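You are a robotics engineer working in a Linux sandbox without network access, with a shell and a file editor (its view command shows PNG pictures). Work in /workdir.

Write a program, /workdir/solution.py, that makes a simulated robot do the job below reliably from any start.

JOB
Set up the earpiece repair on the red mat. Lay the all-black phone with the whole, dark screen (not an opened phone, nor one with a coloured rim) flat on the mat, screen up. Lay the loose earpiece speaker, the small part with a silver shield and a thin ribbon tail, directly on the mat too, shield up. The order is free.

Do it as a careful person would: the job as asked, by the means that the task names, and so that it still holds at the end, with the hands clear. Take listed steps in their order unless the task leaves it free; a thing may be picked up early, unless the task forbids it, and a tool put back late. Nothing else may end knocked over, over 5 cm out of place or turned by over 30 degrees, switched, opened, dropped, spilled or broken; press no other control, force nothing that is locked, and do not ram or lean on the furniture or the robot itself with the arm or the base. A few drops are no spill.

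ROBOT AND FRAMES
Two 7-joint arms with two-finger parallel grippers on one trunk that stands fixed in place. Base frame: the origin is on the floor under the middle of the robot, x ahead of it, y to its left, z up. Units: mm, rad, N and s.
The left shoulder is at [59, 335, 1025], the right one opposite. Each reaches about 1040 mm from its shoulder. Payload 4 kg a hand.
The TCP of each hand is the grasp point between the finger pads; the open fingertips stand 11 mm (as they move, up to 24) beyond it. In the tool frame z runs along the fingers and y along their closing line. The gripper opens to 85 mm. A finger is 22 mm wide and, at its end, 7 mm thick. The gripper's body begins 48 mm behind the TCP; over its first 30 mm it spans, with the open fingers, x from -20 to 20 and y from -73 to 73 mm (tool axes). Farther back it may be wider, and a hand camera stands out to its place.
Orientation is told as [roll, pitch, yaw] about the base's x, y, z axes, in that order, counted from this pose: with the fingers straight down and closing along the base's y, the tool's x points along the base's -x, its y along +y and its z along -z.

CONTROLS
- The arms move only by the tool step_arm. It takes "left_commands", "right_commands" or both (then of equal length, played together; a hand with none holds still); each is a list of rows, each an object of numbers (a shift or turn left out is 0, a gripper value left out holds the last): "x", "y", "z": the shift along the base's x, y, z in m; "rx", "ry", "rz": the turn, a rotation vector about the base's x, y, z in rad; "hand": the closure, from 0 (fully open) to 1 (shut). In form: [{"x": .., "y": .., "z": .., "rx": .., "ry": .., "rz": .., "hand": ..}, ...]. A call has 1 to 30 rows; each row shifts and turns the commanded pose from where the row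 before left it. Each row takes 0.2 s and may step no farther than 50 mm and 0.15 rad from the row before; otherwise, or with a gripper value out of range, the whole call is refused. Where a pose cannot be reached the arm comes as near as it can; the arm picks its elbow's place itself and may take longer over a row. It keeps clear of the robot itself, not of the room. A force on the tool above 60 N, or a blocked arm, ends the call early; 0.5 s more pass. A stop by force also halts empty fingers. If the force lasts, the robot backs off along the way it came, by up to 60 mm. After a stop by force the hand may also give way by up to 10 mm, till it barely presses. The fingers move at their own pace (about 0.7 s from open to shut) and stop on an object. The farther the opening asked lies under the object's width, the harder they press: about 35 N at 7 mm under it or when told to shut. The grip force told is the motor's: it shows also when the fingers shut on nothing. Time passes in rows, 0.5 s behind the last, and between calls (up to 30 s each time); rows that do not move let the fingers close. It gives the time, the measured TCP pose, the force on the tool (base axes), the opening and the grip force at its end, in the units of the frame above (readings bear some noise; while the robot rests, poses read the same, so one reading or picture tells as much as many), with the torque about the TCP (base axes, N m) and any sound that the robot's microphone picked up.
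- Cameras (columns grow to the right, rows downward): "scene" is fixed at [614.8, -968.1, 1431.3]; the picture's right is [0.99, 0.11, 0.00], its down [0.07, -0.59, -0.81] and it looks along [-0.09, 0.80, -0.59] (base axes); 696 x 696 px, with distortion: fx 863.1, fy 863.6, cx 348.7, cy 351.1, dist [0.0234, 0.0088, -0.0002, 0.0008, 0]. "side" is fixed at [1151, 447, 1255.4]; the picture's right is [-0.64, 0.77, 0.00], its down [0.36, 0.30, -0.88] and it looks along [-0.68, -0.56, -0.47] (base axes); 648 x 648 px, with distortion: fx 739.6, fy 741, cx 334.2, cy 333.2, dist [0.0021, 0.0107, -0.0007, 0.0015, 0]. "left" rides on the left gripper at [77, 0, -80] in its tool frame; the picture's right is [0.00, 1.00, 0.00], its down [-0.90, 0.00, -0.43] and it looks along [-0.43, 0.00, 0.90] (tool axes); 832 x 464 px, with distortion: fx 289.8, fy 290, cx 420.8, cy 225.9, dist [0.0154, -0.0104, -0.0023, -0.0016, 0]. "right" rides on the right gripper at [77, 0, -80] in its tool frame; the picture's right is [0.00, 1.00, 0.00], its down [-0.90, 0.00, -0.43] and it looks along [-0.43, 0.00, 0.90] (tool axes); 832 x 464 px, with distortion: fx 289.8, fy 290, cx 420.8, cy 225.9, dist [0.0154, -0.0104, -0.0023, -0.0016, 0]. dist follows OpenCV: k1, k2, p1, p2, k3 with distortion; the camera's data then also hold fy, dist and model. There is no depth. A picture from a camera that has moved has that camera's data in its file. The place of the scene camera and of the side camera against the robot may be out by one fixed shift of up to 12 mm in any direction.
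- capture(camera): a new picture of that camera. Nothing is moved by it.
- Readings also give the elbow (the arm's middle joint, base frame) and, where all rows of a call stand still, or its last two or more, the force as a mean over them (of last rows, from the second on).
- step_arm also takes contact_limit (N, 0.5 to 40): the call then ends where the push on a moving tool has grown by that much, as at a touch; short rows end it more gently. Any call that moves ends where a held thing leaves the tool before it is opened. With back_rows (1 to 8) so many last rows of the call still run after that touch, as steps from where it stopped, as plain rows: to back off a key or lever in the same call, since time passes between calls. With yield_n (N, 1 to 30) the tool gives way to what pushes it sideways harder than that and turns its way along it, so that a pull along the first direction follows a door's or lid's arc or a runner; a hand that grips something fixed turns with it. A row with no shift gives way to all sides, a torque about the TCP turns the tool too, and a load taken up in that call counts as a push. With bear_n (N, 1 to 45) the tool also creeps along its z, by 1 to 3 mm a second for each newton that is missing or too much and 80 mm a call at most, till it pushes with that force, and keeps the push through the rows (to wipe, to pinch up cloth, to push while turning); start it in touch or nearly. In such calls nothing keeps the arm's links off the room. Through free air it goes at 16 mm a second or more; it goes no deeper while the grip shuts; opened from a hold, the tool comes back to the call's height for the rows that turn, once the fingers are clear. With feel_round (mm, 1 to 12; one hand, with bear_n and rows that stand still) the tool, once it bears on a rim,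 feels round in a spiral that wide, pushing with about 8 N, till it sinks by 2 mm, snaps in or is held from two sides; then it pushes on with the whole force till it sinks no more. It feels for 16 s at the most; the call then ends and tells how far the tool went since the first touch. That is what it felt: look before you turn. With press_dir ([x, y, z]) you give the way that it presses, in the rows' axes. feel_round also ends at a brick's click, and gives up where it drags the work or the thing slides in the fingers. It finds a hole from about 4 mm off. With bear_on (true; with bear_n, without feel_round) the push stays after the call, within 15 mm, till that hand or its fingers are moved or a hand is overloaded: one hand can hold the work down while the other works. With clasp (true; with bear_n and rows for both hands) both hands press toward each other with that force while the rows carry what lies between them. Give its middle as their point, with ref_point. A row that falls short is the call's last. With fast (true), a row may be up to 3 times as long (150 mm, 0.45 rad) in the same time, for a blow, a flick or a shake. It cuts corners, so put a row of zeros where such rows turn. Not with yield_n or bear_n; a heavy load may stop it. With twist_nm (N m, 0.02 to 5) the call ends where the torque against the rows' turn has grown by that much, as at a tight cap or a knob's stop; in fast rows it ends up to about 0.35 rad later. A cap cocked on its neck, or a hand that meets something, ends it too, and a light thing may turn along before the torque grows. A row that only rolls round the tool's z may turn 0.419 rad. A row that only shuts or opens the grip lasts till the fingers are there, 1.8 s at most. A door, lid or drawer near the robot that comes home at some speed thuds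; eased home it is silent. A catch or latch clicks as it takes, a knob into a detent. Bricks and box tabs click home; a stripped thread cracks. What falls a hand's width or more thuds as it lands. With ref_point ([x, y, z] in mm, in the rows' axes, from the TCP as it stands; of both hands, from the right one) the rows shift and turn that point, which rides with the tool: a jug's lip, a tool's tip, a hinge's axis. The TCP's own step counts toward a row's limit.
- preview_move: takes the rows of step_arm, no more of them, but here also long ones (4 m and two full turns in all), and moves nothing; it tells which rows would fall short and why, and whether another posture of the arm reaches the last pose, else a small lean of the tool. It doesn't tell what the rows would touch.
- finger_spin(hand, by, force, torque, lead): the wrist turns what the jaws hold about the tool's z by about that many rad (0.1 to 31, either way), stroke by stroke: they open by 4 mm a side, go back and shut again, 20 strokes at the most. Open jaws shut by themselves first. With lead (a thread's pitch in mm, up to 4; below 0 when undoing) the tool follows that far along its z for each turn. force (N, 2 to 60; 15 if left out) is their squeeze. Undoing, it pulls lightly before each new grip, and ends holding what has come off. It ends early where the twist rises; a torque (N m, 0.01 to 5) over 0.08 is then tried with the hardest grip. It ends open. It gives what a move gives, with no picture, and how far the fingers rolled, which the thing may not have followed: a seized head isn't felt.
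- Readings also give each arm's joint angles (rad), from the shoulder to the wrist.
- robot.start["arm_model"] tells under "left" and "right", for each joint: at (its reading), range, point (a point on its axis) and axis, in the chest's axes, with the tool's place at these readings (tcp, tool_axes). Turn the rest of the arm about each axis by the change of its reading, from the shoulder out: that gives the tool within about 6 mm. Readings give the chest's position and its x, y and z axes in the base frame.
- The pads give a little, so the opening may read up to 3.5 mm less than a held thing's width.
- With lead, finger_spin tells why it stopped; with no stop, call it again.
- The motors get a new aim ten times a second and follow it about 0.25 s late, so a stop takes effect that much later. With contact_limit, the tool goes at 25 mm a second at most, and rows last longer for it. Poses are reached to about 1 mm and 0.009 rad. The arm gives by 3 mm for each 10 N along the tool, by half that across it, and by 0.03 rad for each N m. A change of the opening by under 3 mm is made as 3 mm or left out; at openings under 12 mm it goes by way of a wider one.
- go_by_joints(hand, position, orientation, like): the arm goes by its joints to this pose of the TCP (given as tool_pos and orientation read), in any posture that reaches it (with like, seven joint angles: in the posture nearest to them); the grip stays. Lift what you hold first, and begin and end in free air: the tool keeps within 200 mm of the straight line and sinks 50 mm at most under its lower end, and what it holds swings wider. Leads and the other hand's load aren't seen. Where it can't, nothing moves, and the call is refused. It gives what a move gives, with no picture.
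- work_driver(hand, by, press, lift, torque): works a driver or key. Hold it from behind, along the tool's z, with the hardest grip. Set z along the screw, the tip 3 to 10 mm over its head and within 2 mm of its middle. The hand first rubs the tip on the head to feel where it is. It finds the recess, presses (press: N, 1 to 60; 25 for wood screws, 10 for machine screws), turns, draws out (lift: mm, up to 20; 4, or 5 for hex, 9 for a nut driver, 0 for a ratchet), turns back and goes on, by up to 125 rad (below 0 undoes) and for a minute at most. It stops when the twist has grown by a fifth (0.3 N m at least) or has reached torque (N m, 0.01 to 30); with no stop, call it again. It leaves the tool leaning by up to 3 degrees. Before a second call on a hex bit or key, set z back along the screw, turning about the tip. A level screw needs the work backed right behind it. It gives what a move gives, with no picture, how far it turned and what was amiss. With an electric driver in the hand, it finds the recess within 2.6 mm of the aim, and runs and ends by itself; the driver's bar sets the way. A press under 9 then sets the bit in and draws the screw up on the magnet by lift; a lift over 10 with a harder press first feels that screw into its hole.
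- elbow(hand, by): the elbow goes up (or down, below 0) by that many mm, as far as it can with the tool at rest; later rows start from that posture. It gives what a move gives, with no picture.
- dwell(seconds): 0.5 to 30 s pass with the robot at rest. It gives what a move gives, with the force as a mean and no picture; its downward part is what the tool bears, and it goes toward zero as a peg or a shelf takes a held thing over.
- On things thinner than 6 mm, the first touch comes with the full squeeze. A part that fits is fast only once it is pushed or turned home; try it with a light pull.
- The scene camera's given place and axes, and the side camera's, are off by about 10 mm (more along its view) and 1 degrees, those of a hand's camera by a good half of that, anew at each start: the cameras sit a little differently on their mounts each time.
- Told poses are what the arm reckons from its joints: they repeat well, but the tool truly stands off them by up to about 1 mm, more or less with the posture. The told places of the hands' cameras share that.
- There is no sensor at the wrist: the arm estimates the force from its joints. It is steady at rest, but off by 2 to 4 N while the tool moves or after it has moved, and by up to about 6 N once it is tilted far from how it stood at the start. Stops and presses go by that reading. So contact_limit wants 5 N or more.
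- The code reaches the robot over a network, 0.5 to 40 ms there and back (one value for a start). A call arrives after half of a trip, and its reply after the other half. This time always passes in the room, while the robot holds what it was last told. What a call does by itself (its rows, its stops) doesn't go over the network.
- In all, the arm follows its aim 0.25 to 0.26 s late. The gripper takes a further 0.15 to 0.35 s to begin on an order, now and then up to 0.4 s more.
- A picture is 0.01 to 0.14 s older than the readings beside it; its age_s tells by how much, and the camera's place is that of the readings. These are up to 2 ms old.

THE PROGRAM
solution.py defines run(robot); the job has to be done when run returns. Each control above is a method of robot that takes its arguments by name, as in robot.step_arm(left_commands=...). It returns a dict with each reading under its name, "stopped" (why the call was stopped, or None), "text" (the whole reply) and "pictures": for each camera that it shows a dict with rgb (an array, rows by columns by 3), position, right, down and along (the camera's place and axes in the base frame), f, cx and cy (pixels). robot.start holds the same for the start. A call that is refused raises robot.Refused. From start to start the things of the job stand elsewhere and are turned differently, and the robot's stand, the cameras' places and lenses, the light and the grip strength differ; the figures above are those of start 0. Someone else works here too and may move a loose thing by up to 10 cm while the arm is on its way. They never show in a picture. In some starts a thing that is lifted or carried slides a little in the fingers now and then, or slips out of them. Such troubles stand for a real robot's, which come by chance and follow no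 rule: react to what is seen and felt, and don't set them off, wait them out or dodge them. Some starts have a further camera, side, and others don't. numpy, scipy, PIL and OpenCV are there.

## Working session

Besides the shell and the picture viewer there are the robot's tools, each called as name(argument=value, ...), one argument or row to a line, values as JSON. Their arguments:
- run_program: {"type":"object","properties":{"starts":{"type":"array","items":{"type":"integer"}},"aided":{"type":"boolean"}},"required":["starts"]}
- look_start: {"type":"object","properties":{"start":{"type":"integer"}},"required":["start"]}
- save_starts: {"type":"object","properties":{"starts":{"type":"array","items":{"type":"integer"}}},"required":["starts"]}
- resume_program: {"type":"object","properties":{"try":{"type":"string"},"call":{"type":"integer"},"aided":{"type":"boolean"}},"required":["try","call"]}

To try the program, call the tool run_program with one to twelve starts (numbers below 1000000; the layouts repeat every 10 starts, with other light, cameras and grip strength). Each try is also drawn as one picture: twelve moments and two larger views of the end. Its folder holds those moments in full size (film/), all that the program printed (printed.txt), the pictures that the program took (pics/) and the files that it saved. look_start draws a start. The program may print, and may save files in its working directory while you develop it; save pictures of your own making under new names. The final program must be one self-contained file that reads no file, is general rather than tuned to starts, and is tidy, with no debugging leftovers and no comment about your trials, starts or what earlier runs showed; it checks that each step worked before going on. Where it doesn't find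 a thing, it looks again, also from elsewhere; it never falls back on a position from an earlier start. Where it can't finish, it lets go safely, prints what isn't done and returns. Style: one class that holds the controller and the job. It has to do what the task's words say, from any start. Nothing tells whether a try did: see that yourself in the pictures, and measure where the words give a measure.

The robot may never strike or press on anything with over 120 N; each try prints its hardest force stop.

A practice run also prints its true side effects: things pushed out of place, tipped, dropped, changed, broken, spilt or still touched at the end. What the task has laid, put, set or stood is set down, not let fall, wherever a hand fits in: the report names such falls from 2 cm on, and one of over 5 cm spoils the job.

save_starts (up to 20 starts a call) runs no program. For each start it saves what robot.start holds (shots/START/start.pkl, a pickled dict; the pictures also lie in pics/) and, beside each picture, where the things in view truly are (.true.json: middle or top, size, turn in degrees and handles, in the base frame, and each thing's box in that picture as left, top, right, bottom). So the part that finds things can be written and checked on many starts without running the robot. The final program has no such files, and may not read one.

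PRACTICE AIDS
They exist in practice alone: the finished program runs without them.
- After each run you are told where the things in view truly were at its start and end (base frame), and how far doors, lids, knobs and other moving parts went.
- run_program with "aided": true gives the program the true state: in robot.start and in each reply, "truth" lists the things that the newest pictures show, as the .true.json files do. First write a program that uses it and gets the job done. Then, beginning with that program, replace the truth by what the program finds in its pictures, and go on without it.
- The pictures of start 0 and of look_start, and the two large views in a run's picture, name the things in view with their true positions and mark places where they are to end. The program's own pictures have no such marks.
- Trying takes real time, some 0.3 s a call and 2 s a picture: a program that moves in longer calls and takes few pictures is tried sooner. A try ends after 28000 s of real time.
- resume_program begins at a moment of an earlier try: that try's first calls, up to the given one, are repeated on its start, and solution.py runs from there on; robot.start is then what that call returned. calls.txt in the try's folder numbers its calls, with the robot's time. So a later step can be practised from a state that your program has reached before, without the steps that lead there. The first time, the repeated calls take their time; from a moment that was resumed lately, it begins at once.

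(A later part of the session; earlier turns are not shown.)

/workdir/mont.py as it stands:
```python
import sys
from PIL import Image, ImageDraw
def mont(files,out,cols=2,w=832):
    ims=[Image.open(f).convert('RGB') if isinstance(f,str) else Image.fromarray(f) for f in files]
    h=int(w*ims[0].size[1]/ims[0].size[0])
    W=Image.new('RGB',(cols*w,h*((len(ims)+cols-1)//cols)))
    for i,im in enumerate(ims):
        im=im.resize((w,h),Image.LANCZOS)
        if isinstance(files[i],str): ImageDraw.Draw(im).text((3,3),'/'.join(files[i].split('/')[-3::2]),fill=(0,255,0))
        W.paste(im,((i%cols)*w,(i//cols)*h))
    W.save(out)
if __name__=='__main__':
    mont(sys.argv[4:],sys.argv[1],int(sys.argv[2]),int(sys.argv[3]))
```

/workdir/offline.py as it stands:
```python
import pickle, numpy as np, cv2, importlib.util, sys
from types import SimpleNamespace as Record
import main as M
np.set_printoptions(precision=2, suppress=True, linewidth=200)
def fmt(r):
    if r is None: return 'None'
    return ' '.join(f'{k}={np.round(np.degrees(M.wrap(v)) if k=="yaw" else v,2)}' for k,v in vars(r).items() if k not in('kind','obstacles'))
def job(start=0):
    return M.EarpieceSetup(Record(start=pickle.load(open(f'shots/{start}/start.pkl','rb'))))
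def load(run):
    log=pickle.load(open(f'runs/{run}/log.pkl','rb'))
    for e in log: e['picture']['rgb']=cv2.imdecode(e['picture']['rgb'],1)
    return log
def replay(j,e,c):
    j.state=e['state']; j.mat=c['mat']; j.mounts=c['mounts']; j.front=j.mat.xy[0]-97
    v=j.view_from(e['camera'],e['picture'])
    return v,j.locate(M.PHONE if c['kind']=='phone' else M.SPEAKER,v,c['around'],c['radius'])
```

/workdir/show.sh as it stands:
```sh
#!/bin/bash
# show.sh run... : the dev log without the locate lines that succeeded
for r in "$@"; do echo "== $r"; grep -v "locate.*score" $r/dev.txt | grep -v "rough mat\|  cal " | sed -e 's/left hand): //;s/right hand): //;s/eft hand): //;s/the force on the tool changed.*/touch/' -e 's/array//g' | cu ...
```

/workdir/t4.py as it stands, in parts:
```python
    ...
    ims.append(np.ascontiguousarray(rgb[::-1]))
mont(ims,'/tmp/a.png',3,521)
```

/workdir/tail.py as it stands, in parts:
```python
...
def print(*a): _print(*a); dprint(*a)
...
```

run_program(
  starts=[5,8,6,7,9],
)

```text
start 5: the program ran to its end; ended at 170 s after 100 calls; force stops 0; side effects: none; picture: runs/009_start5/film.png
truly, at the start (base frame, mm): black phone middle [690.0, -210.0, 753.0], turned 0.0 degrees; red silicone mat middle [699.0, 14.0, 751.0], turned -92.0 degrees; shielded earpiece speaker middle [660.0, 179.0, 752.0], turned 9.0 degrees; black phone display middle [690.0, -210.0, 757.0], turned 0.0 degrees; black phone side button middle [726.0, -182.0, 753.0], slid to -0.0 (shut 0.0, open 1.0); small glue cap middle [675.0, -371.0, 751.0], turned -90.0 degrees; left foam tray middle [848.0, 201.0, 755.0], turned -89.0 degrees; small bracket middle [822.0, -115.0, 757.0], turned -145.0 degrees; denim rag middle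 [665.0, 538.0, 762.0], its own corners [[576.0, 636.0, 740.0], [605.0, 422.0, 752.0], [751.0, 440.0, 767.0], [720.0, 655.0, 767.0]], 100% lying open; grey display backplate middle [837.0, -100.0, 756.0], turned -97.0 degrees; squeezed glue tube middle [748.0, -406.0, 757.0], turned -90.0 degrees; screw tray middle [838.0, -103.0, 755.0], turned -98.0 degrees; small bracket middle [835.0, -71.0, 757.0], turned -105.0 degrees; small bracket middle [846.0, -95.0, 757.0], turned -95.0 degrees; small bracket middle [844.0, -73.0, 757.0], turned -35.0 degrees; pink film strip middle [873.0, 125.0, 753.0], turned -88.0 degrees
truly, at the end (base frame, mm): black phone middle [696.0, -46.0, 755.0], turned -92.0 degrees; red silicone mat middle [699.0, 14.0, 751.0], turned -92.0 degrees; shielded earpiece speaker middle [666.0, 97.0, 754.0], turned -3.0 degrees; small glue cap middle [675.0, -371.0, 751.0], turned -90.0 degrees; denim rag middle [665.0, 538.0, 762.0], its own corners [[576.0, 636.0, 740.0], [605.0, 422.0, 752.0], [751.0, 440.0, 767.0], [720.0, 655.0, 767.0]], 100% lying open; squeezed glue tube middle [748.0, -406.0, 757.0], turned -90.0 degrees; black work pad middle [782.0, 502.0, 758.0], turned -91.0 degrees; teal opening lever middle [819.0, -406.0, 756.0], turned -3.0 degrees; teal card holder middle [824.0, -386.0, 757.0], turned -93.0 degrees; right white box middle [842.0, -369.0, 778.0], turned -93.0 degrees; pink pick middle [842.0, -380.0, 761.0], turned -28.0 degrees; removed phone display middle [874.0, -331.0, 807.0], turned -128.0 degrees; purple pick case middle [862.0, -392.0, 758.0], turned -93.0 degrees; opened phone middle [873.0, 347.0, 770.0], turned -105.0 degrees; blue test board middle [873.0, -506.0, 757.0], turned -45.0 degrees
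truly, parts that move: black phone side button slides from 0 (shut) to 1 (open) mm: -0 at the start, -0 to -0 on the way, -0 at the end; grey pliers arm turns from 0 (shut) to 6 (open) degrees: -0 at the start, -0 to -0 on the way, -0 at the end; red capped screwdriver swivel turns from 0 (shut) to 360 (open) degrees: 0 at the start, 0 to 0 on the way, 0 at the end
Setback: stopped in row 7 (left hand): the held thing left the tool; the commanded pose is now the measured one
Done: the phone and the speaker lie on the mat.

start 8: the program ran to its end; ended at 172 s after 99 calls; force stops 0; side effects: none; picture: runs/009_start8/film.png
truly, at the start (base frame, mm): black phone middle [690.0, -210.0, 753.0], turned 0.0 degrees; red silicone mat middle [699.0, 14.0, 751.0], turned -92.0 degrees; shielded earpiece speaker middle [625.0, 197.0, 752.0], turned -1.0 degrees; black phone display middle [690.0, -210.0, 757.0], turned 0.0 degrees; small glue cap middle [675.0, -371.0, 751.0], turned -90.0 degrees; black phone side button middle [726.0, -182.0, 753.0], slid to -0.0 (shut 0.0, open 1.0); squeezed glue tube middle [748.0, -406.0, 757.0], turned -90.0 degrees; denim rag middle [665.0, 538.0, 762.0], its own corners [[576.0, 636.0, 740.0], [605.0, 422.0, 752.0], [751.0, 440.0, 767.0], [720.0, 655.0, 767.0]], 100% lying open; left foam tray middle [848.0, 201.0, 755.0], turned -89.0 degrees; right white box middle [842.0, -369.0, 778.0], turned -93.0 degrees; removed phone display middle [874.0, -331.0, 807.0], turned -128.0 degrees; opened phone middle [873.0, 347.0, 770.0], turned -105.0 degrees; black work pad middle [782.0, 502.0, 758.0], turned -91.0 degrees; small bracket middle [822.0, -115.0, 757.0], turned -145.0 degrees; camera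 module middle [888.0, 202.0, 758.0], turned -80.0 degrees; purple pick case middle [862.0, -392.0, 758.0], turned -93.0 degrees
truly, at the end (base frame, mm): black phone middle [697.0, -46.0, 755.0], turned -92.0 degrees; red silicone mat middle [699.0, 14.0, 751.0], turned -92.0 degrees; shielded earpiece speaker middle [708.0, 95.0, 754.0], turned -3.0 degrees; small glue cap middle [675.0, -371.0, 751.0], turned -90.0 degrees; denim rag middle [665.0, 538.0, 762.0], its own corners [[576.0, 636.0, 740.0], [605.0, 422.0, 752.0], [751.0, 440.0, 767.0], [720.0, 655.0, 767.0]], 100% lying open; squeezed glue tube middle [748.0, -406.0, 757.0], turned -90.0 degrees; black work pad middle [782.0, 502.0, 758.0], turned -91.0 degrees; teal opening lever middle [819.0, -406.0, 756.0], turned -3.0 degrees; teal card holder middle [824.0, -386.0, 757.0], turned -93.0 degrees; right white box middle [842.0, -369.0, 778.0], turned -93.0 degrees; pink pick middle [842.0, -380.0, 761.0], turned -28.0 degrees; removed phone display middle [874.0, -331.0, 807.0], turned -128.0 degrees; purple pick case middle [862.0, -392.0, 758.0], turned -93.0 degrees; opened phone middle [873.0, 347.0, 770.0], turned -105.0 degrees; blue test board middle [873.0, -506.0, 757.0], turned -45.0 degrees; black phone side button middle [724.0, -83.0, 755.0], slid to -0.0 (shut 0.0, open 1.0)
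truly, parts that move: black phone side button slides from 0 (shut) to 1 (open) mm: -0 at the start, -0 to -0 on the way, -0 at the end; grey pliers arm turns from 0 (shut) to 6 (open) degrees: -0 at the start, -0 to -0 on the way, -0 at the end; red capped screwdriver swivel turns from 0 (shut) to 360 (open) degrees: 0 at the start, 0 to 0 on the way, 0 at the end
Setback: the speaker is not seen squarely between the fingers
Done: the phone and the speaker lie on the mat.

start 6: the program ran to its end; ended at 151 s after 85 calls; force stops 0; side effects: none; picture: runs/009_start6/film.png
truly, at the start (base frame, mm): black phone middle [790.0, -210.0, 753.0], turned 0.0 degrees; red silicone mat middle [799.0, 14.0, 751.0], turned -92.0 degrees; shielded earpiece speaker middle [726.0, 208.0, 752.0], turned -37.0 degrees
truly, at the end (base frame, mm): black phone middle [796.0, -44.0, 755.0], turned -92.0 degrees; red silicone mat middle [799.0, 14.0, 751.0], turned -92.0 degrees; shielded earpiece speaker middle [801.0, 90.0, 754.0], turned -1.0 degrees; small glue cap middle [775.0, -371.0, 751.0], turned -90.0 degrees; denim rag middle [765.0, 538.0, 762.0], its own corners [[676.0, 636.0, 740.0], [705.0, 422.0, 752.0], [851.0, 440.0, 767.0], [820.0, 655.0, 767.0]], 100% lying open; squeezed glue tube middle [848.0, -406.0, 757.0], turned -90.0 degrees; black work pad middle [882.0, 502.0, 758.0], turned -91.0 degrees
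truly, parts that move: grey pliers arm turns from 0 (shut) to 6 (open) degrees: -0 at the start, -0 to -0 on the way, -0 at the end; red capped screwdriver swivel turns from 0 (shut) to 360 (open) degrees: 0 at the start, 0 to 0 on the way, 0 at the end; black phone side button slides from 0 (shut) to 1 (open) mm: -0 at the start, -0 to -0 on the way, -0 at the end
Done: the phone and the speaker lie on the mat.

start 7: the program ran to its end; ended at 151 s after 82 calls; force stops 0; side effects: none; picture: runs/009_start7/film.png
truly, at the start (base frame, mm): black phone middle [790.0, -210.0, 753.0], turned 0.0 degrees; red silicone mat middle [799.0, 15.0, 751.0], turned -92.0 degrees; shielded earpiece speaker middle [743.0, 209.0, 752.0], turned -43.0 degrees; small glue cap middle [775.0, -371.0, 751.0], turned -90.0 degrees; black phone display middle [790.0, -210.0, 757.0], turned 0.0 degrees; black phone side button middle [826.0, -182.0, 753.0], slid to -0.0 (shut 0.0, open 1.0); squeezed glue tube middle [848.0, -406.0, 757.0], turned -90.0 degrees; brass wool ball middle [914.0, -361.0, 760.0], turned -90.0 degrees; right white box middle [942.0, -368.0, 778.0], turned -93.0 degrees; removed phone display middle [974.0, -331.0, 807.0], turned -128.0 degrees
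truly, at the end (base frame, mm): black phone middle [799.0, -44.0, 755.0], turned -92.0 degrees; red silicone mat middle [799.0, 14.0, 751.0], turned -92.0 degrees; shielded earpiece speaker middle [764.0, 100.0, 754.0], turned -1.0 degrees; small glue cap middle [775.0, -371.0, 751.0], turned -90.0 degrees; denim rag middle [765.0, 538.0, 762.0], its own corners [[676.0, 636.0, 740.0], [705.0, 422.0, 752.0], [851.0, 440.0, 767.0], [820.0, 655.0, 767.0]], 100% lying open; squeezed glue tube middle [848.0, -406.0, 757.0], turned -90.0 degrees; black work pad middle [882.0, 502.0, 758.0], turned -90.0 degrees
truly, parts that move: black phone side button slides from 0 (shut) to 1 (open) mm: -0 at the start, -0 to -0 on the way, -0 at the end; grey pliers arm turns from 0 (shut) to 6 (open) degrees: -0 at the start, -0 to -0 on the way, -0 at the end; red capped screwdriver swivel turns from 0 (shut) to 360 (open) degrees: 0 at the start, 0 to 0 on the way, 0 at the end
Done: the phone and the speaker lie on the mat.

start 9: the program ran to its end; ended at 148 s after 80 calls; force stops 0; side effects: none; picture: runs/009_start9/film.png
truly, at the start (base frame, mm): black phone middle [740.0, -260.0, 753.0], turned 0.0 degrees; red silicone mat middle [749.0, -35.0, 751.0], turned -92.0 degrees; shielded earpiece speaker middle [752.0, 184.0, 752.0], turned -14.0 degrees; black phone display middle [740.0, -260.0, 757.0], turned 0.0 degrees; small glue cap middle [725.0, -421.0, 751.0], turned -90.0 degrees; black phone side button middle [776.0, -232.0, 753.0], slid to -0.0 (shut 0.0, open 1.0); squeezed glue tube middle [798.0, -456.0, 757.0], turned -90.0 degrees; small bracket middle [872.0, -165.0, 757.0], turned -145.0 degrees; grey display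 backplate middle [887.0, -150.0, 756.0], turned -97.0 degrees; right white box middle [892.0, -418.0, 778.0], turned -93.0 degrees; screw tray middle [888.0, -153.0, 755.0], turned -98.0 degrees; removed phone display middle [924.0, -381.0, 807.0], turned -128.0 degrees; small bracket middle [896.0, -145.0, 757.0], turned -95.0 degrees; small bracket middle [885.0, -121.0, 757.0], turned -105.0 degrees; small bracket middle [904.0, -154.0, 757.0], turned -105.0 degrees; speaker grille middle [917.0, -190.0, 756.0], turned -98.0 degrees
truly, at the end (base frame, mm): black phone middle [747.0, -97.0, 755.0], turned -92.0 degrees; red silicone mat middle [749.0, -35.0, 751.0], turned -92.0 degrees; shielded earpiece speaker middle [744.0, 47.0, 754.0], turned -1.0 degrees; denim rag middle [715.0, 488.0, 762.0], its own corners [[626.0, 586.0, 740.0], [655.0, 372.0, 752.0], [801.0, 390.0, 767.0], [770.0, 605.0, 767.0]], 100% lying open; small glue cap middle [725.0, -421.0, 751.0], turned -90.0 degrees; squeezed glue tube middle [798.0, -456.0, 757.0], turned -90.0 degrees; black work pad middle [832.0, 452.0, 758.0], turned -90.0 degrees; teal card holder middle [874.0, -436.0, 757.0], turned -93.0 degrees; teal opening lever middle [869.0, -456.0, 756.0], turned -3.0 degrees; right white box middle [892.0, -418.0, 778.0], turned -93.0 degrees; pink pick middle [892.0, -430.0, 761.0], turned -28.0 degrees; black phone display middle [747.0, -97.0, 759.0], turned -92.0 degrees
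truly, parts that move: black phone side button slides from 0 (shut) to 1 (open) mm: -0 at the start, -0 to -0 on the way, -0 at the end; grey pliers arm turns from 0 (shut) to 6 (open) degrees: -0 at the start, -0 to -0 on the way, -0 at the end; red capped screwdriver swivel turns from 0 (shut) to 360 (open) degrees: 0 at the start, 0 to 0 on the way, 0 at the end
Done: the phone and the speaker lie on the mat.
```

```bash
cd /workdir && ./show.sh runs/009_start5 runs/009_start8 runs/009_start6; grep -h "r=15" runs/009_*/dev.txt | cut -c1-200
```

```text
== runs/009_start5
  plan right {'pose': ([ 689.59, -210.78,  767.02,   89.67,   14.  ,    0.  ]), 'place': ([695.58, -45.84, 769.02,  -2.26,  14.  ,   0.  ])}
  [81.5] touch right [ 689.3 -210.4  763. ] [89.66 13.81 -0.17] tipz 749.5 w 85.2 g 0.1 F [2.0, 1.2, 2.9] (touch
  [85.9] jaws right [ 689.5 -210.9  768. ] [89.67 13.92 -0.11] tipz 750.2 w 72.0 g 19.6 F [2.6, -0.5, 3.8]  
  [85.9] hold right [ 689.5 -210.9  768. ] [89.67 13.92 -0.11] tipz 750.2 w 72.0 g 19.6 F [2.6, -0.5, 3.8]  
  [87.2] hold right [ 690.3 -211.2  785.5] [89.67 13.98 -0.11] tipz 767.7 w 72.0 g 19.4 F [0.8, 1.1, -4.5]  
  [91.1] hold right [694.5 -46.4 784.7] [-1.91 13.92 -0.17] tipz 766.9 w 72.0 g 19.8 F [2.7, 0.6, -3.0]  
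  [94.8] touch right [695.1 -46.2 769.7] [-1.9  13.98 -0.11] tipz 751.9 w 72.0 g 20.2 F [2.8, 2.1, 0.1] (touch
  [96.3] jaws right [695.1 -46.2 769.7] [-1.89 13.92 -0.11] tipz 756.3 w 85.2 g 0.0 F [2.2, 1.9, 0.5]  
  plan left {'pose': ([651.41, 173.52, 775.46,   8.39,  14.  ,   0.  ]), 'place': ([654.48,  94.44, 777.46,  -2.26,  14.  ,   0.  ])}
  [120.2] touch left [652.1 173.3 775.8] [ 8.77 13.81 -0.11] tipz 749.9 w 22.4 g 0.2 F [-0.8, 0.9, 3.1] (touch
  [123.8] jaws left [651.5 173.6 776.1] [ 8.24 14.09  0.28] tipz 749.9 w 12.0 g 15.8 F [1.2, 0.7, 0.8]  
  [123.8] hold left [651.5 173.6 776.1] [ 8.24 14.09  0.28] tipz 749.9 w 12.0 g 15.8 F [1.2, 0.7, 0.8]  
  [125.2] hold left [650.8 173.8 794. ] [ 8.24 14.09  0.28] tipz 767.8 w 12.0 g 16.0 F [1.6, 1.8, -0.2]  
Setback: stopped in row 7 (the held thing left the tool; the commanded pose is now the measured one
  [128.4] jaws left [654.5 100.7 793.2] [-1.61 14.09 -0.11] tipz 767.3 w 22.0 g 0.0 F [0.0, 1.1, -1.0]  
  plan left {'pose': ([654.54, 122.52, 775.46,  12.12,  14.  ,   0.  ]), 'place': ([654.86,  94.11, 777.46,  -2.53,  14.  ,   0.  ])}
  [148.6] touch left [654.4 121.9 777.7] [12.18 13.58  0.  ] tipz 751.9 w 22.4 g 0.1 F [0.4, -0.1, 0.8] (touch
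  [152.1] jaws left [654.7 122.3 778.1] [12.24 14.32  0.  ] tipz 751.9 w 12.0 g 13.9 F [1.1, -0.7, 0.2]  
  [152.1] hold left [654.7 122.3 778.1] [12.24 14.32  0.  ] tipz 751.9 w 12.0 g 13.9 F [1.1, -0.7, 0.2]  
  [153.4] hold left [654.2 122.7 796.1] [12.24 14.32  0.  ] tipz 769.9 w 12.0 g 13.9 F [0.5, -0.6, -0.5]  
  [154.5] hold left [655.5  94.5 796.3] [-2.61 14.09  0.  ] tipz 770.1 w 12.0 g 13.6 F [-0.3, 1.4, -0.6]  
  [158.6] touch left [654.8  93.9 778.2] [-2.5  14.09  0.  ] tipz 752.0 w 12.0 g 13.6 F [0.9, 1.5, 1.7] (touch
  [160.1] jaws left [654.8  93.8 778.1] [-2.5  14.09  0.  ] tipz 752.2 w 22.4 g 0.1 F [1.0, 1.0, 1.0]  
Done: the phone and the speaker lie on the mat.
== runs/009_start8
  plan right {'pose': ([ 689.68, -210.29,  766.4 ,   89.57,   14.  ,    0.  ]), 'place': ([695.34, -45.46, 768.4 ,  -2.32,  14.  ,   0.  ])}
  [80.9] touch right [ 690.2 -210.1  763.2] [89.61 13.69  0.11] tipz 749.8 w 85.2 g 0.2 F [-1.3, -0.3, 2.8] (touch
  [85.0] jaws right [ 689.1 -211.   768. ] [89.59 14.04  0.  ] tipz 750.3 w 72.0 g 30.7 F [-2.3, 0.6, 3.6]  
  [85.0] hold right [ 689.1 -211.   768. ] [89.59 14.04  0.  ] tipz 750.3 w 72.0 g 30.7 F [-2.3, 0.6, 3.6]  
  [86.3] hold right [ 689.5 -210.3  785.7] [89.56 14.04 -0.11] tipz 767.9 w 72.0 g 30.6 F [-0.5, 1.6, -0.7]  
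  [90.2] hold right [694.3 -46.  785.4] [-1.98 13.98  0.  ] tipz 767.7 w 72.0 g 29.8 F [-1.3, 0.4, -1.0]  
  [93.9] touch right [694.8 -45.7 769.2] [-1.92 13.81  0.  ] tipz 751.5 w 72.0 g 30.2 F [-1.7, 0.1, 0.7] (touch
  [95.4] jaws right [694.7 -45.7 769.2] [-1.92 13.81  0.  ] tipz 755.9 w 85.2 g 0.1 F [-2.0, 0.1, 0.5]  
  plan left {'pose': ([706.89, 208.13, 774.84,  -6.35,  14.  ,   0.  ]), 'place': ([699.09,  93.3 , 776.84,  -2.33,  14.  ,   0.  ])}
  [126.0] touch left [708.  208.1 775.9] [-6.51 13.98  0.  ] tipz 750.0 w 22.4 g 0.0 F [-0.2, -0.1, -0.5] (touch
  [127.7] locate speaker v22 r=15: None cpu 0.3
Setback: the speaker is not seen squarely between the fingers
  plan left {'pose': ([700.64, 208.84, 774.84,  -6.47,  14.  ,   0.  ]), 'place': ([693.43,  92.21, 776.84,  -2.53,  14.  ,   0.  ])}
  [149.8] touch left [700.7 208.7 775.9] [-6.82 13.81 -0.11] tipz 750.0 w 21.6 g 0.3 F [-0.4, -1.0, 0.2] (touch
  [152.0] jaws left [700.3 209.2 776.2] [-6.59 14.1  -0.33] tipz 750.0 w 12.0 g 24.2 F [0.9, -1.0, 0.5]  
  [152.0] hold left [700.3 209.2 776.2] [-6.59 14.1  -0.33] tipz 750.0 w 12.0 g 24.2 F [0.9, -1.0, 0.5]  
  [153.3] hold left [700.1 209.4 794.4] [-6.59 14.1  -0.33] tipz 768.2 w 12.0 g 24.2 F [-0.4, -1.1, -0.7]  
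  [155.8] hold left [693.4  92.5 793.8] [-2.27 13.98  0.  ] tipz 767.7 w 12.0 g 24.3 F [0.1, -0.3, 0.5]  
  [160.1] touch left [693.   92.3 778.2] [-2.3  13.98 -0.11] tipz 752.0 w 12.0 g 23.8 F [0.5, -0.7, 0.3] (touch
  [161.6] jaws left [693.   92.3 778.1] [-2.3  13.98 -0.11] tipz 752.2 w 22.0 g 0.1 F [1.0, -1.0, -0.5]  
Done: the phone and the speaker lie on the mat.
== runs/009_start6
  plan right {'pose': ([ 788.47, -210.47,  768.1 ,   89.79,   20.  ,   -1.5 ]), 'place': ([794.89, -44.15, 770.1 ,  -2.14,  20.  ,  -1.5 ])}
  [81.9] touch right [ 788.5 -210.6  765. ] [89.5  19.89 -1.35] tipz 749.8 w 85.3 g 1.1 F [-1.2, -0.5, 3.1] (touch
  [86.0] jaws right [ 788.2 -210.5  769.3] [89.8  20.   -1.62] tipz 749.8 w 72.0 g 29.5 F [0.3, -0.1, 3.4]  
  [86.0] hold right [ 788.2 -210.5  769.3] [89.8  20.   -1.62] tipz 749.8 w 72.0 g 29.5 F [0.3, -0.1, 3.4]  
  [87.4] hold right [ 788.1 -210.   786.4] [89.8  20.12 -1.61] tipz 766.9 w 72.0 g 29.3 F [-2.3, 2.2, -2.5]  
  [91.3] hold right [794.9 -43.6 785.8] [-1.88 19.78 -1.62] tipz 766.3 w 72.0 g 29.1 F [0.1, -1.7, -0.4]  
  [95.2] touch right [795.6 -43.4 771.3] [-1.77 20.   -1.62] tipz 751.8 w 72.0 g 29.8 F [-1.8, -2.4, 3.8] (touch
  [97.0] jaws right [795.5 -43.4 771.2] [-1.77 20.   -1.62] tipz 755.7 w 85.3 g 0.1 F [-1.3, -2.2, 2.4]  
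  plan left {'pose': ([798.67, 179.35, 774.79, -38.03,  14.  ,   0.  ]), 'place': ([791.04,  87.11, 776.79,  -2.14,  14.  ,   0.  ])}
  [128.2] touch left [798.7 179.3 775.7] [-38.02  13.98   0.  ] tipz 749.8 w 22.5 g 0.0 F [1.4, 1.1, 1.8] (touch
  [131.7] jaws left [798.9 179.1 776. ] [-38.02  14.09   0.  ] tipz 749.8 w 12.0 g 19.4 F [1.8, 0.5, 0.3]  
  [131.7] hold left [798.9 179.1 776. ] [-38.02  14.09   0.  ] tipz 749.8 w 12.0 g 19.4 F [1.8, 0.5, 0.3]  
  [133.0] hold left [798.9 179.  794.5] [-38.02  14.09   0.  ] tipz 768.3 w 12.0 g 19.2 F [1.7, -0.1, -2.3]  
  [135.2] hold left [790.9  87.  793.8] [-1.98 14.09  0.  ] tipz 767.6 w 12.0 g 19.3 F [1.5, 0.2, -0.1]  
  [139.1] touch left [790.8  86.9 778.2] [-2.12 14.09 -0.11] tipz 752.0 w 12.0 g 19.0 F [1.0, 1.1, 1.4] (touch
  [140.6] jaws left [790.8  86.8 778.2] [-2.1  14.09  0.  ] tipz 752.3 w 22.1 g 0.1 F [1.3, 1.0, 0.6]  
Done: the phone and the speaker lie on the mat.
  [83.5] locate phone v17 r=15: xy=[ 689.61 -210.21] yaw=89.76 score=1.0 size=[147.    71.61] ends=[ 0 15] sides=[30 30] dark=0.92 plain=0.92 tinted=0.0 cpu 0.2
  [121.9] locate speaker v21 r=15: xy=[660.56 178.6 ] yaw=8.66 score=0.87 pattern=0.67 shape=0.96 cpu 0.3
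  [150.3] locate speaker v25 r=15: xy=[663.07 128.3 ] yaw=12.09 score=0.86 pattern=0.7 shape=0.93 cpu 0.3
  [83.8] locate phone v17 r=15: xy=[ 788.86 -209.86] yaw=89.9 score=1.0 size=[147.    70.37] ends=[ 0 15] sides=[28 27] dark=0.87 plain=0.9 tinted=0.0 cpu 0.2
  [129.9] locate speaker v22 r=15: xy=[808.59 175.99] yaw=-37.79 score=0.91 pattern=0.8 shape=0.95 cpu 0.2
  [84.7] locate phone v17 r=15: xy=[ 790.51 -208.98] yaw=90.01 score=1.0 size=[147.    73.29] ends=[ 0 15] sides=[30 29] dark=0.89 plain=0.9 tinted=0.0 cpu 0.2
  [127.1] locate speaker v21 r=15: xy=[743.5  207.73] yaw=-42.82 score=0.89 pattern=0.82 shape=0.92 cpu 0.3
  [82.8] locate phone v17 r=15: xy=[ 689.78 -209.6 ] yaw=89.54 score=1.0 size=[147.    72.34] ends=[ 0 15] sides=[29 29] dark=0.91 plain=0.91 tinted=0.0 cpu 0.2
  [127.7] locate speaker v22 r=15: None cpu 0.3
  [85.6] locate phone v17 r=15: xy=[ 739.08 -259.66] yaw=89.81 score=1.0 size=[147.    74.13] ends=[ 0 15] sides=[30 30] dark=0.92 plain=0.91 tinted=0.0 cpu 0.2
  [125.2] locate speaker v21 r=15: xy=[750.23 183.18] yaw=-14.83 score=0.85 pattern=0.59 shape=0.96 cpu 0.3
```

View /workdir/runs/009_start5/film.png

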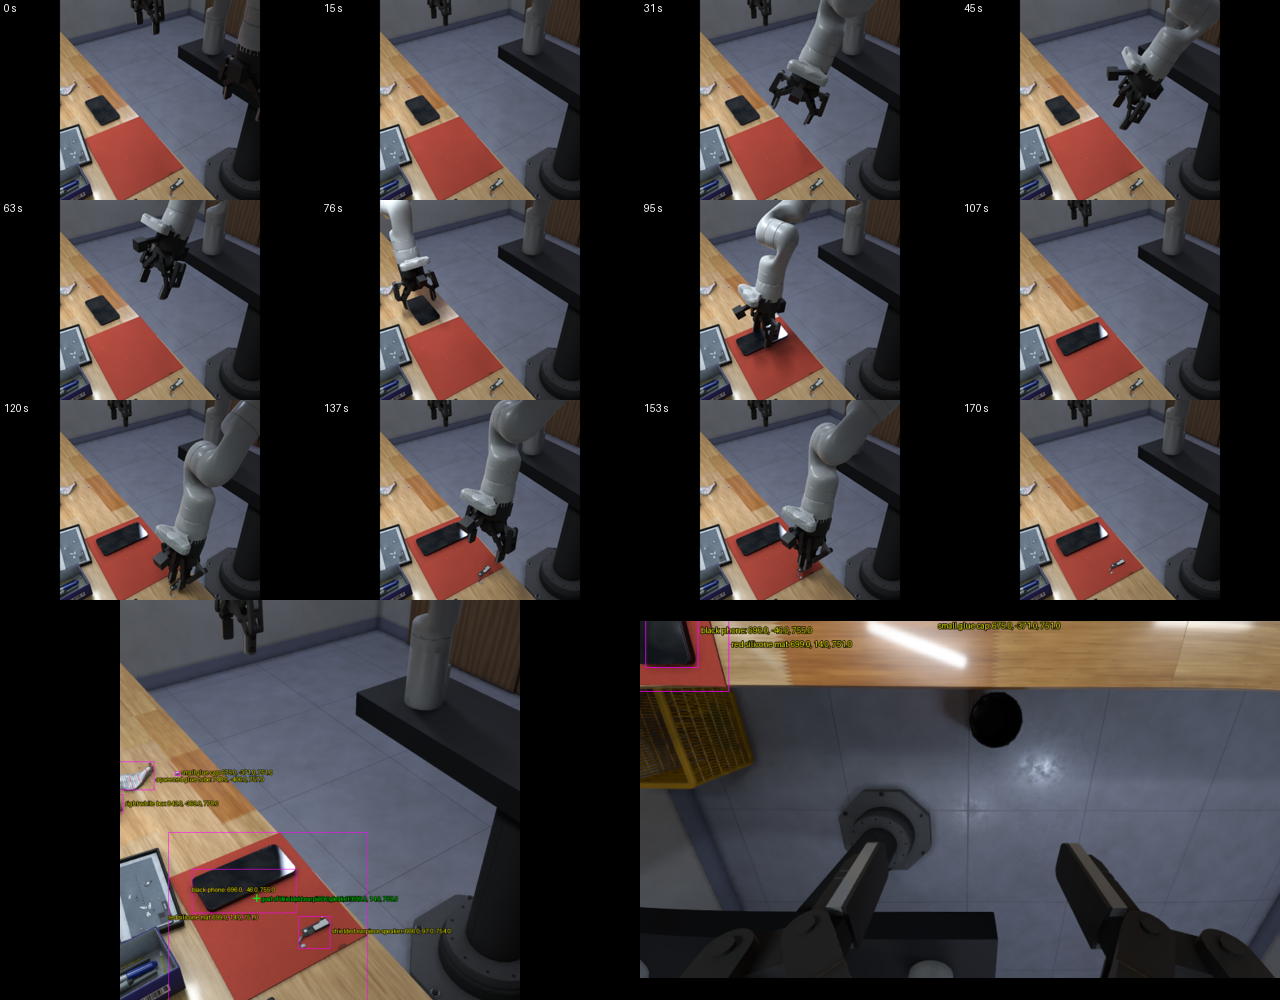

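```bash
cd /workdir && grep "locate speaker" runs/009_start8/dev.txt | cut -c1-150; python - <<'EOF'
from offline import *
from mont import mont
j=job(); j.note=lambda v,t:print('      ',fmt(t))
ims=[]
for run,n in (('009_start8',22),('009_start8',21),('009_start9',21),('009_start5',21)):
    e=load(run)[n]; c=e['calls'][-1]; j.seen=e['seen']
    v,r=replay(j,e,c); print(run,n,fmt(r))
    ims.append(e['picture']['rgb'][100:420,256:576])
mont(ims,'/tmp/a.png',4,400)
EOF
```

```text
  [64.0] locate speaker v14 r=420: xy=[625.8  198.06] yaw=-2.72 score=0.92 pattern=0.98 shape=0.9 cpu 1.7
  [100.3] locate speaker v18 r=420: xy=[625.65 197.99] yaw=-3.32 score=0.94 pattern=0.97 shape=0.93 cpu 1.5
  [109.3] locate speaker v19 r=130: xy=[625.65 197.5 ] yaw=-1.92 score=0.83 pattern=0.98 shape=0.77 cpu 0.5
  [114.0] locate speaker v20 r=130: xy=[715.16 210.06] yaw=-6.49 score=0.89 pattern=0.93 shape=0.87 cpu 0.5
  [119.8] locate speaker v21 r=130: xy=[716.99 210.83] yaw=-6.35 score=0.95 pattern=0.96 shape=0.94 cpu 0.5
  [127.7] locate speaker v22 r=15: None cpu 0.3
  [133.6] locate speaker v23 r=420: xy=[717.68 208.99] yaw=-8.06 score=0.89 pattern=0.96 shape=0.86 cpu 1.7
  [138.8] locate speaker v24 r=130: xy=[716.87 210.86] yaw=-6.44 score=0.94 pattern=0.98 shape=0.93 cpu 1.0
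  [143.2] locate speaker v25 r=130: xy=[716.71 210.84] yaw=-6.47 score=0.95 pattern=0.97 shape=0.94 cpu 0.5
  [166.5] locate speaker v26 r=420: xy=[709.58  94.9 ] yaw=-3.78 score=0.95 pattern=0.97 shape=0.94 cpu 1.7
       xy=[760.37 160.56] yaw=35.14 score=0.36 pattern=0.51 shape=0.02
       xy=[717.47 202.58] yaw=173.88 score=0.49 pattern=0.64 shape=0.42
       xy=[757.21 236.89] yaw=71.05 score=0.41 pattern=0.56 shape=0.25
       xy=[757.12 178.16] yaw=74.72 score=0.39 pattern=0.54 shape=0.09
009_start8 22 None
       xy=[810.51 374.2 ] yaw=-127.88 score=0.5 pattern=0.65 shape=0.19
       xy=[716.99 210.83] yaw=-6.35 score=0.95 pattern=0.96 shape=0.94
       xy=[764.95 234.12] yaw=167.42 score=0.61 pattern=0.76 shape=0.35
009_start8 21 xy=[716.99 210.83] yaw=-6.35 score=0.95 pattern=0.96 shape=0.94
       xy=[774.85 229.25] yaw=160.9 score=0.53 pattern=0.68 shape=-0.11
       xy=[750.23 183.18] yaw=-14.83 score=0.85 pattern=0.59 shape=0.96
       xy=[785.84 177.94] yaw=-144.36 score=0.5 pattern=0.65 shape=0.27
009_start9 21 xy=[750.23 183.18] yaw=-14.83 score=0.85 pattern=0.59 shape=0.96
       xy=[660.56 178.6 ] yaw=8.66 score=0.87 pattern=0.67 shape=0.96
       xy=[679.81 175.23] yaw=-150.01 score=0.43 pattern=0.58 shape=0.14
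009_start5 21 xy=[660.56 178.6 ] yaw=8.66 score=0.87 pattern=0.67 shape=0.96
```

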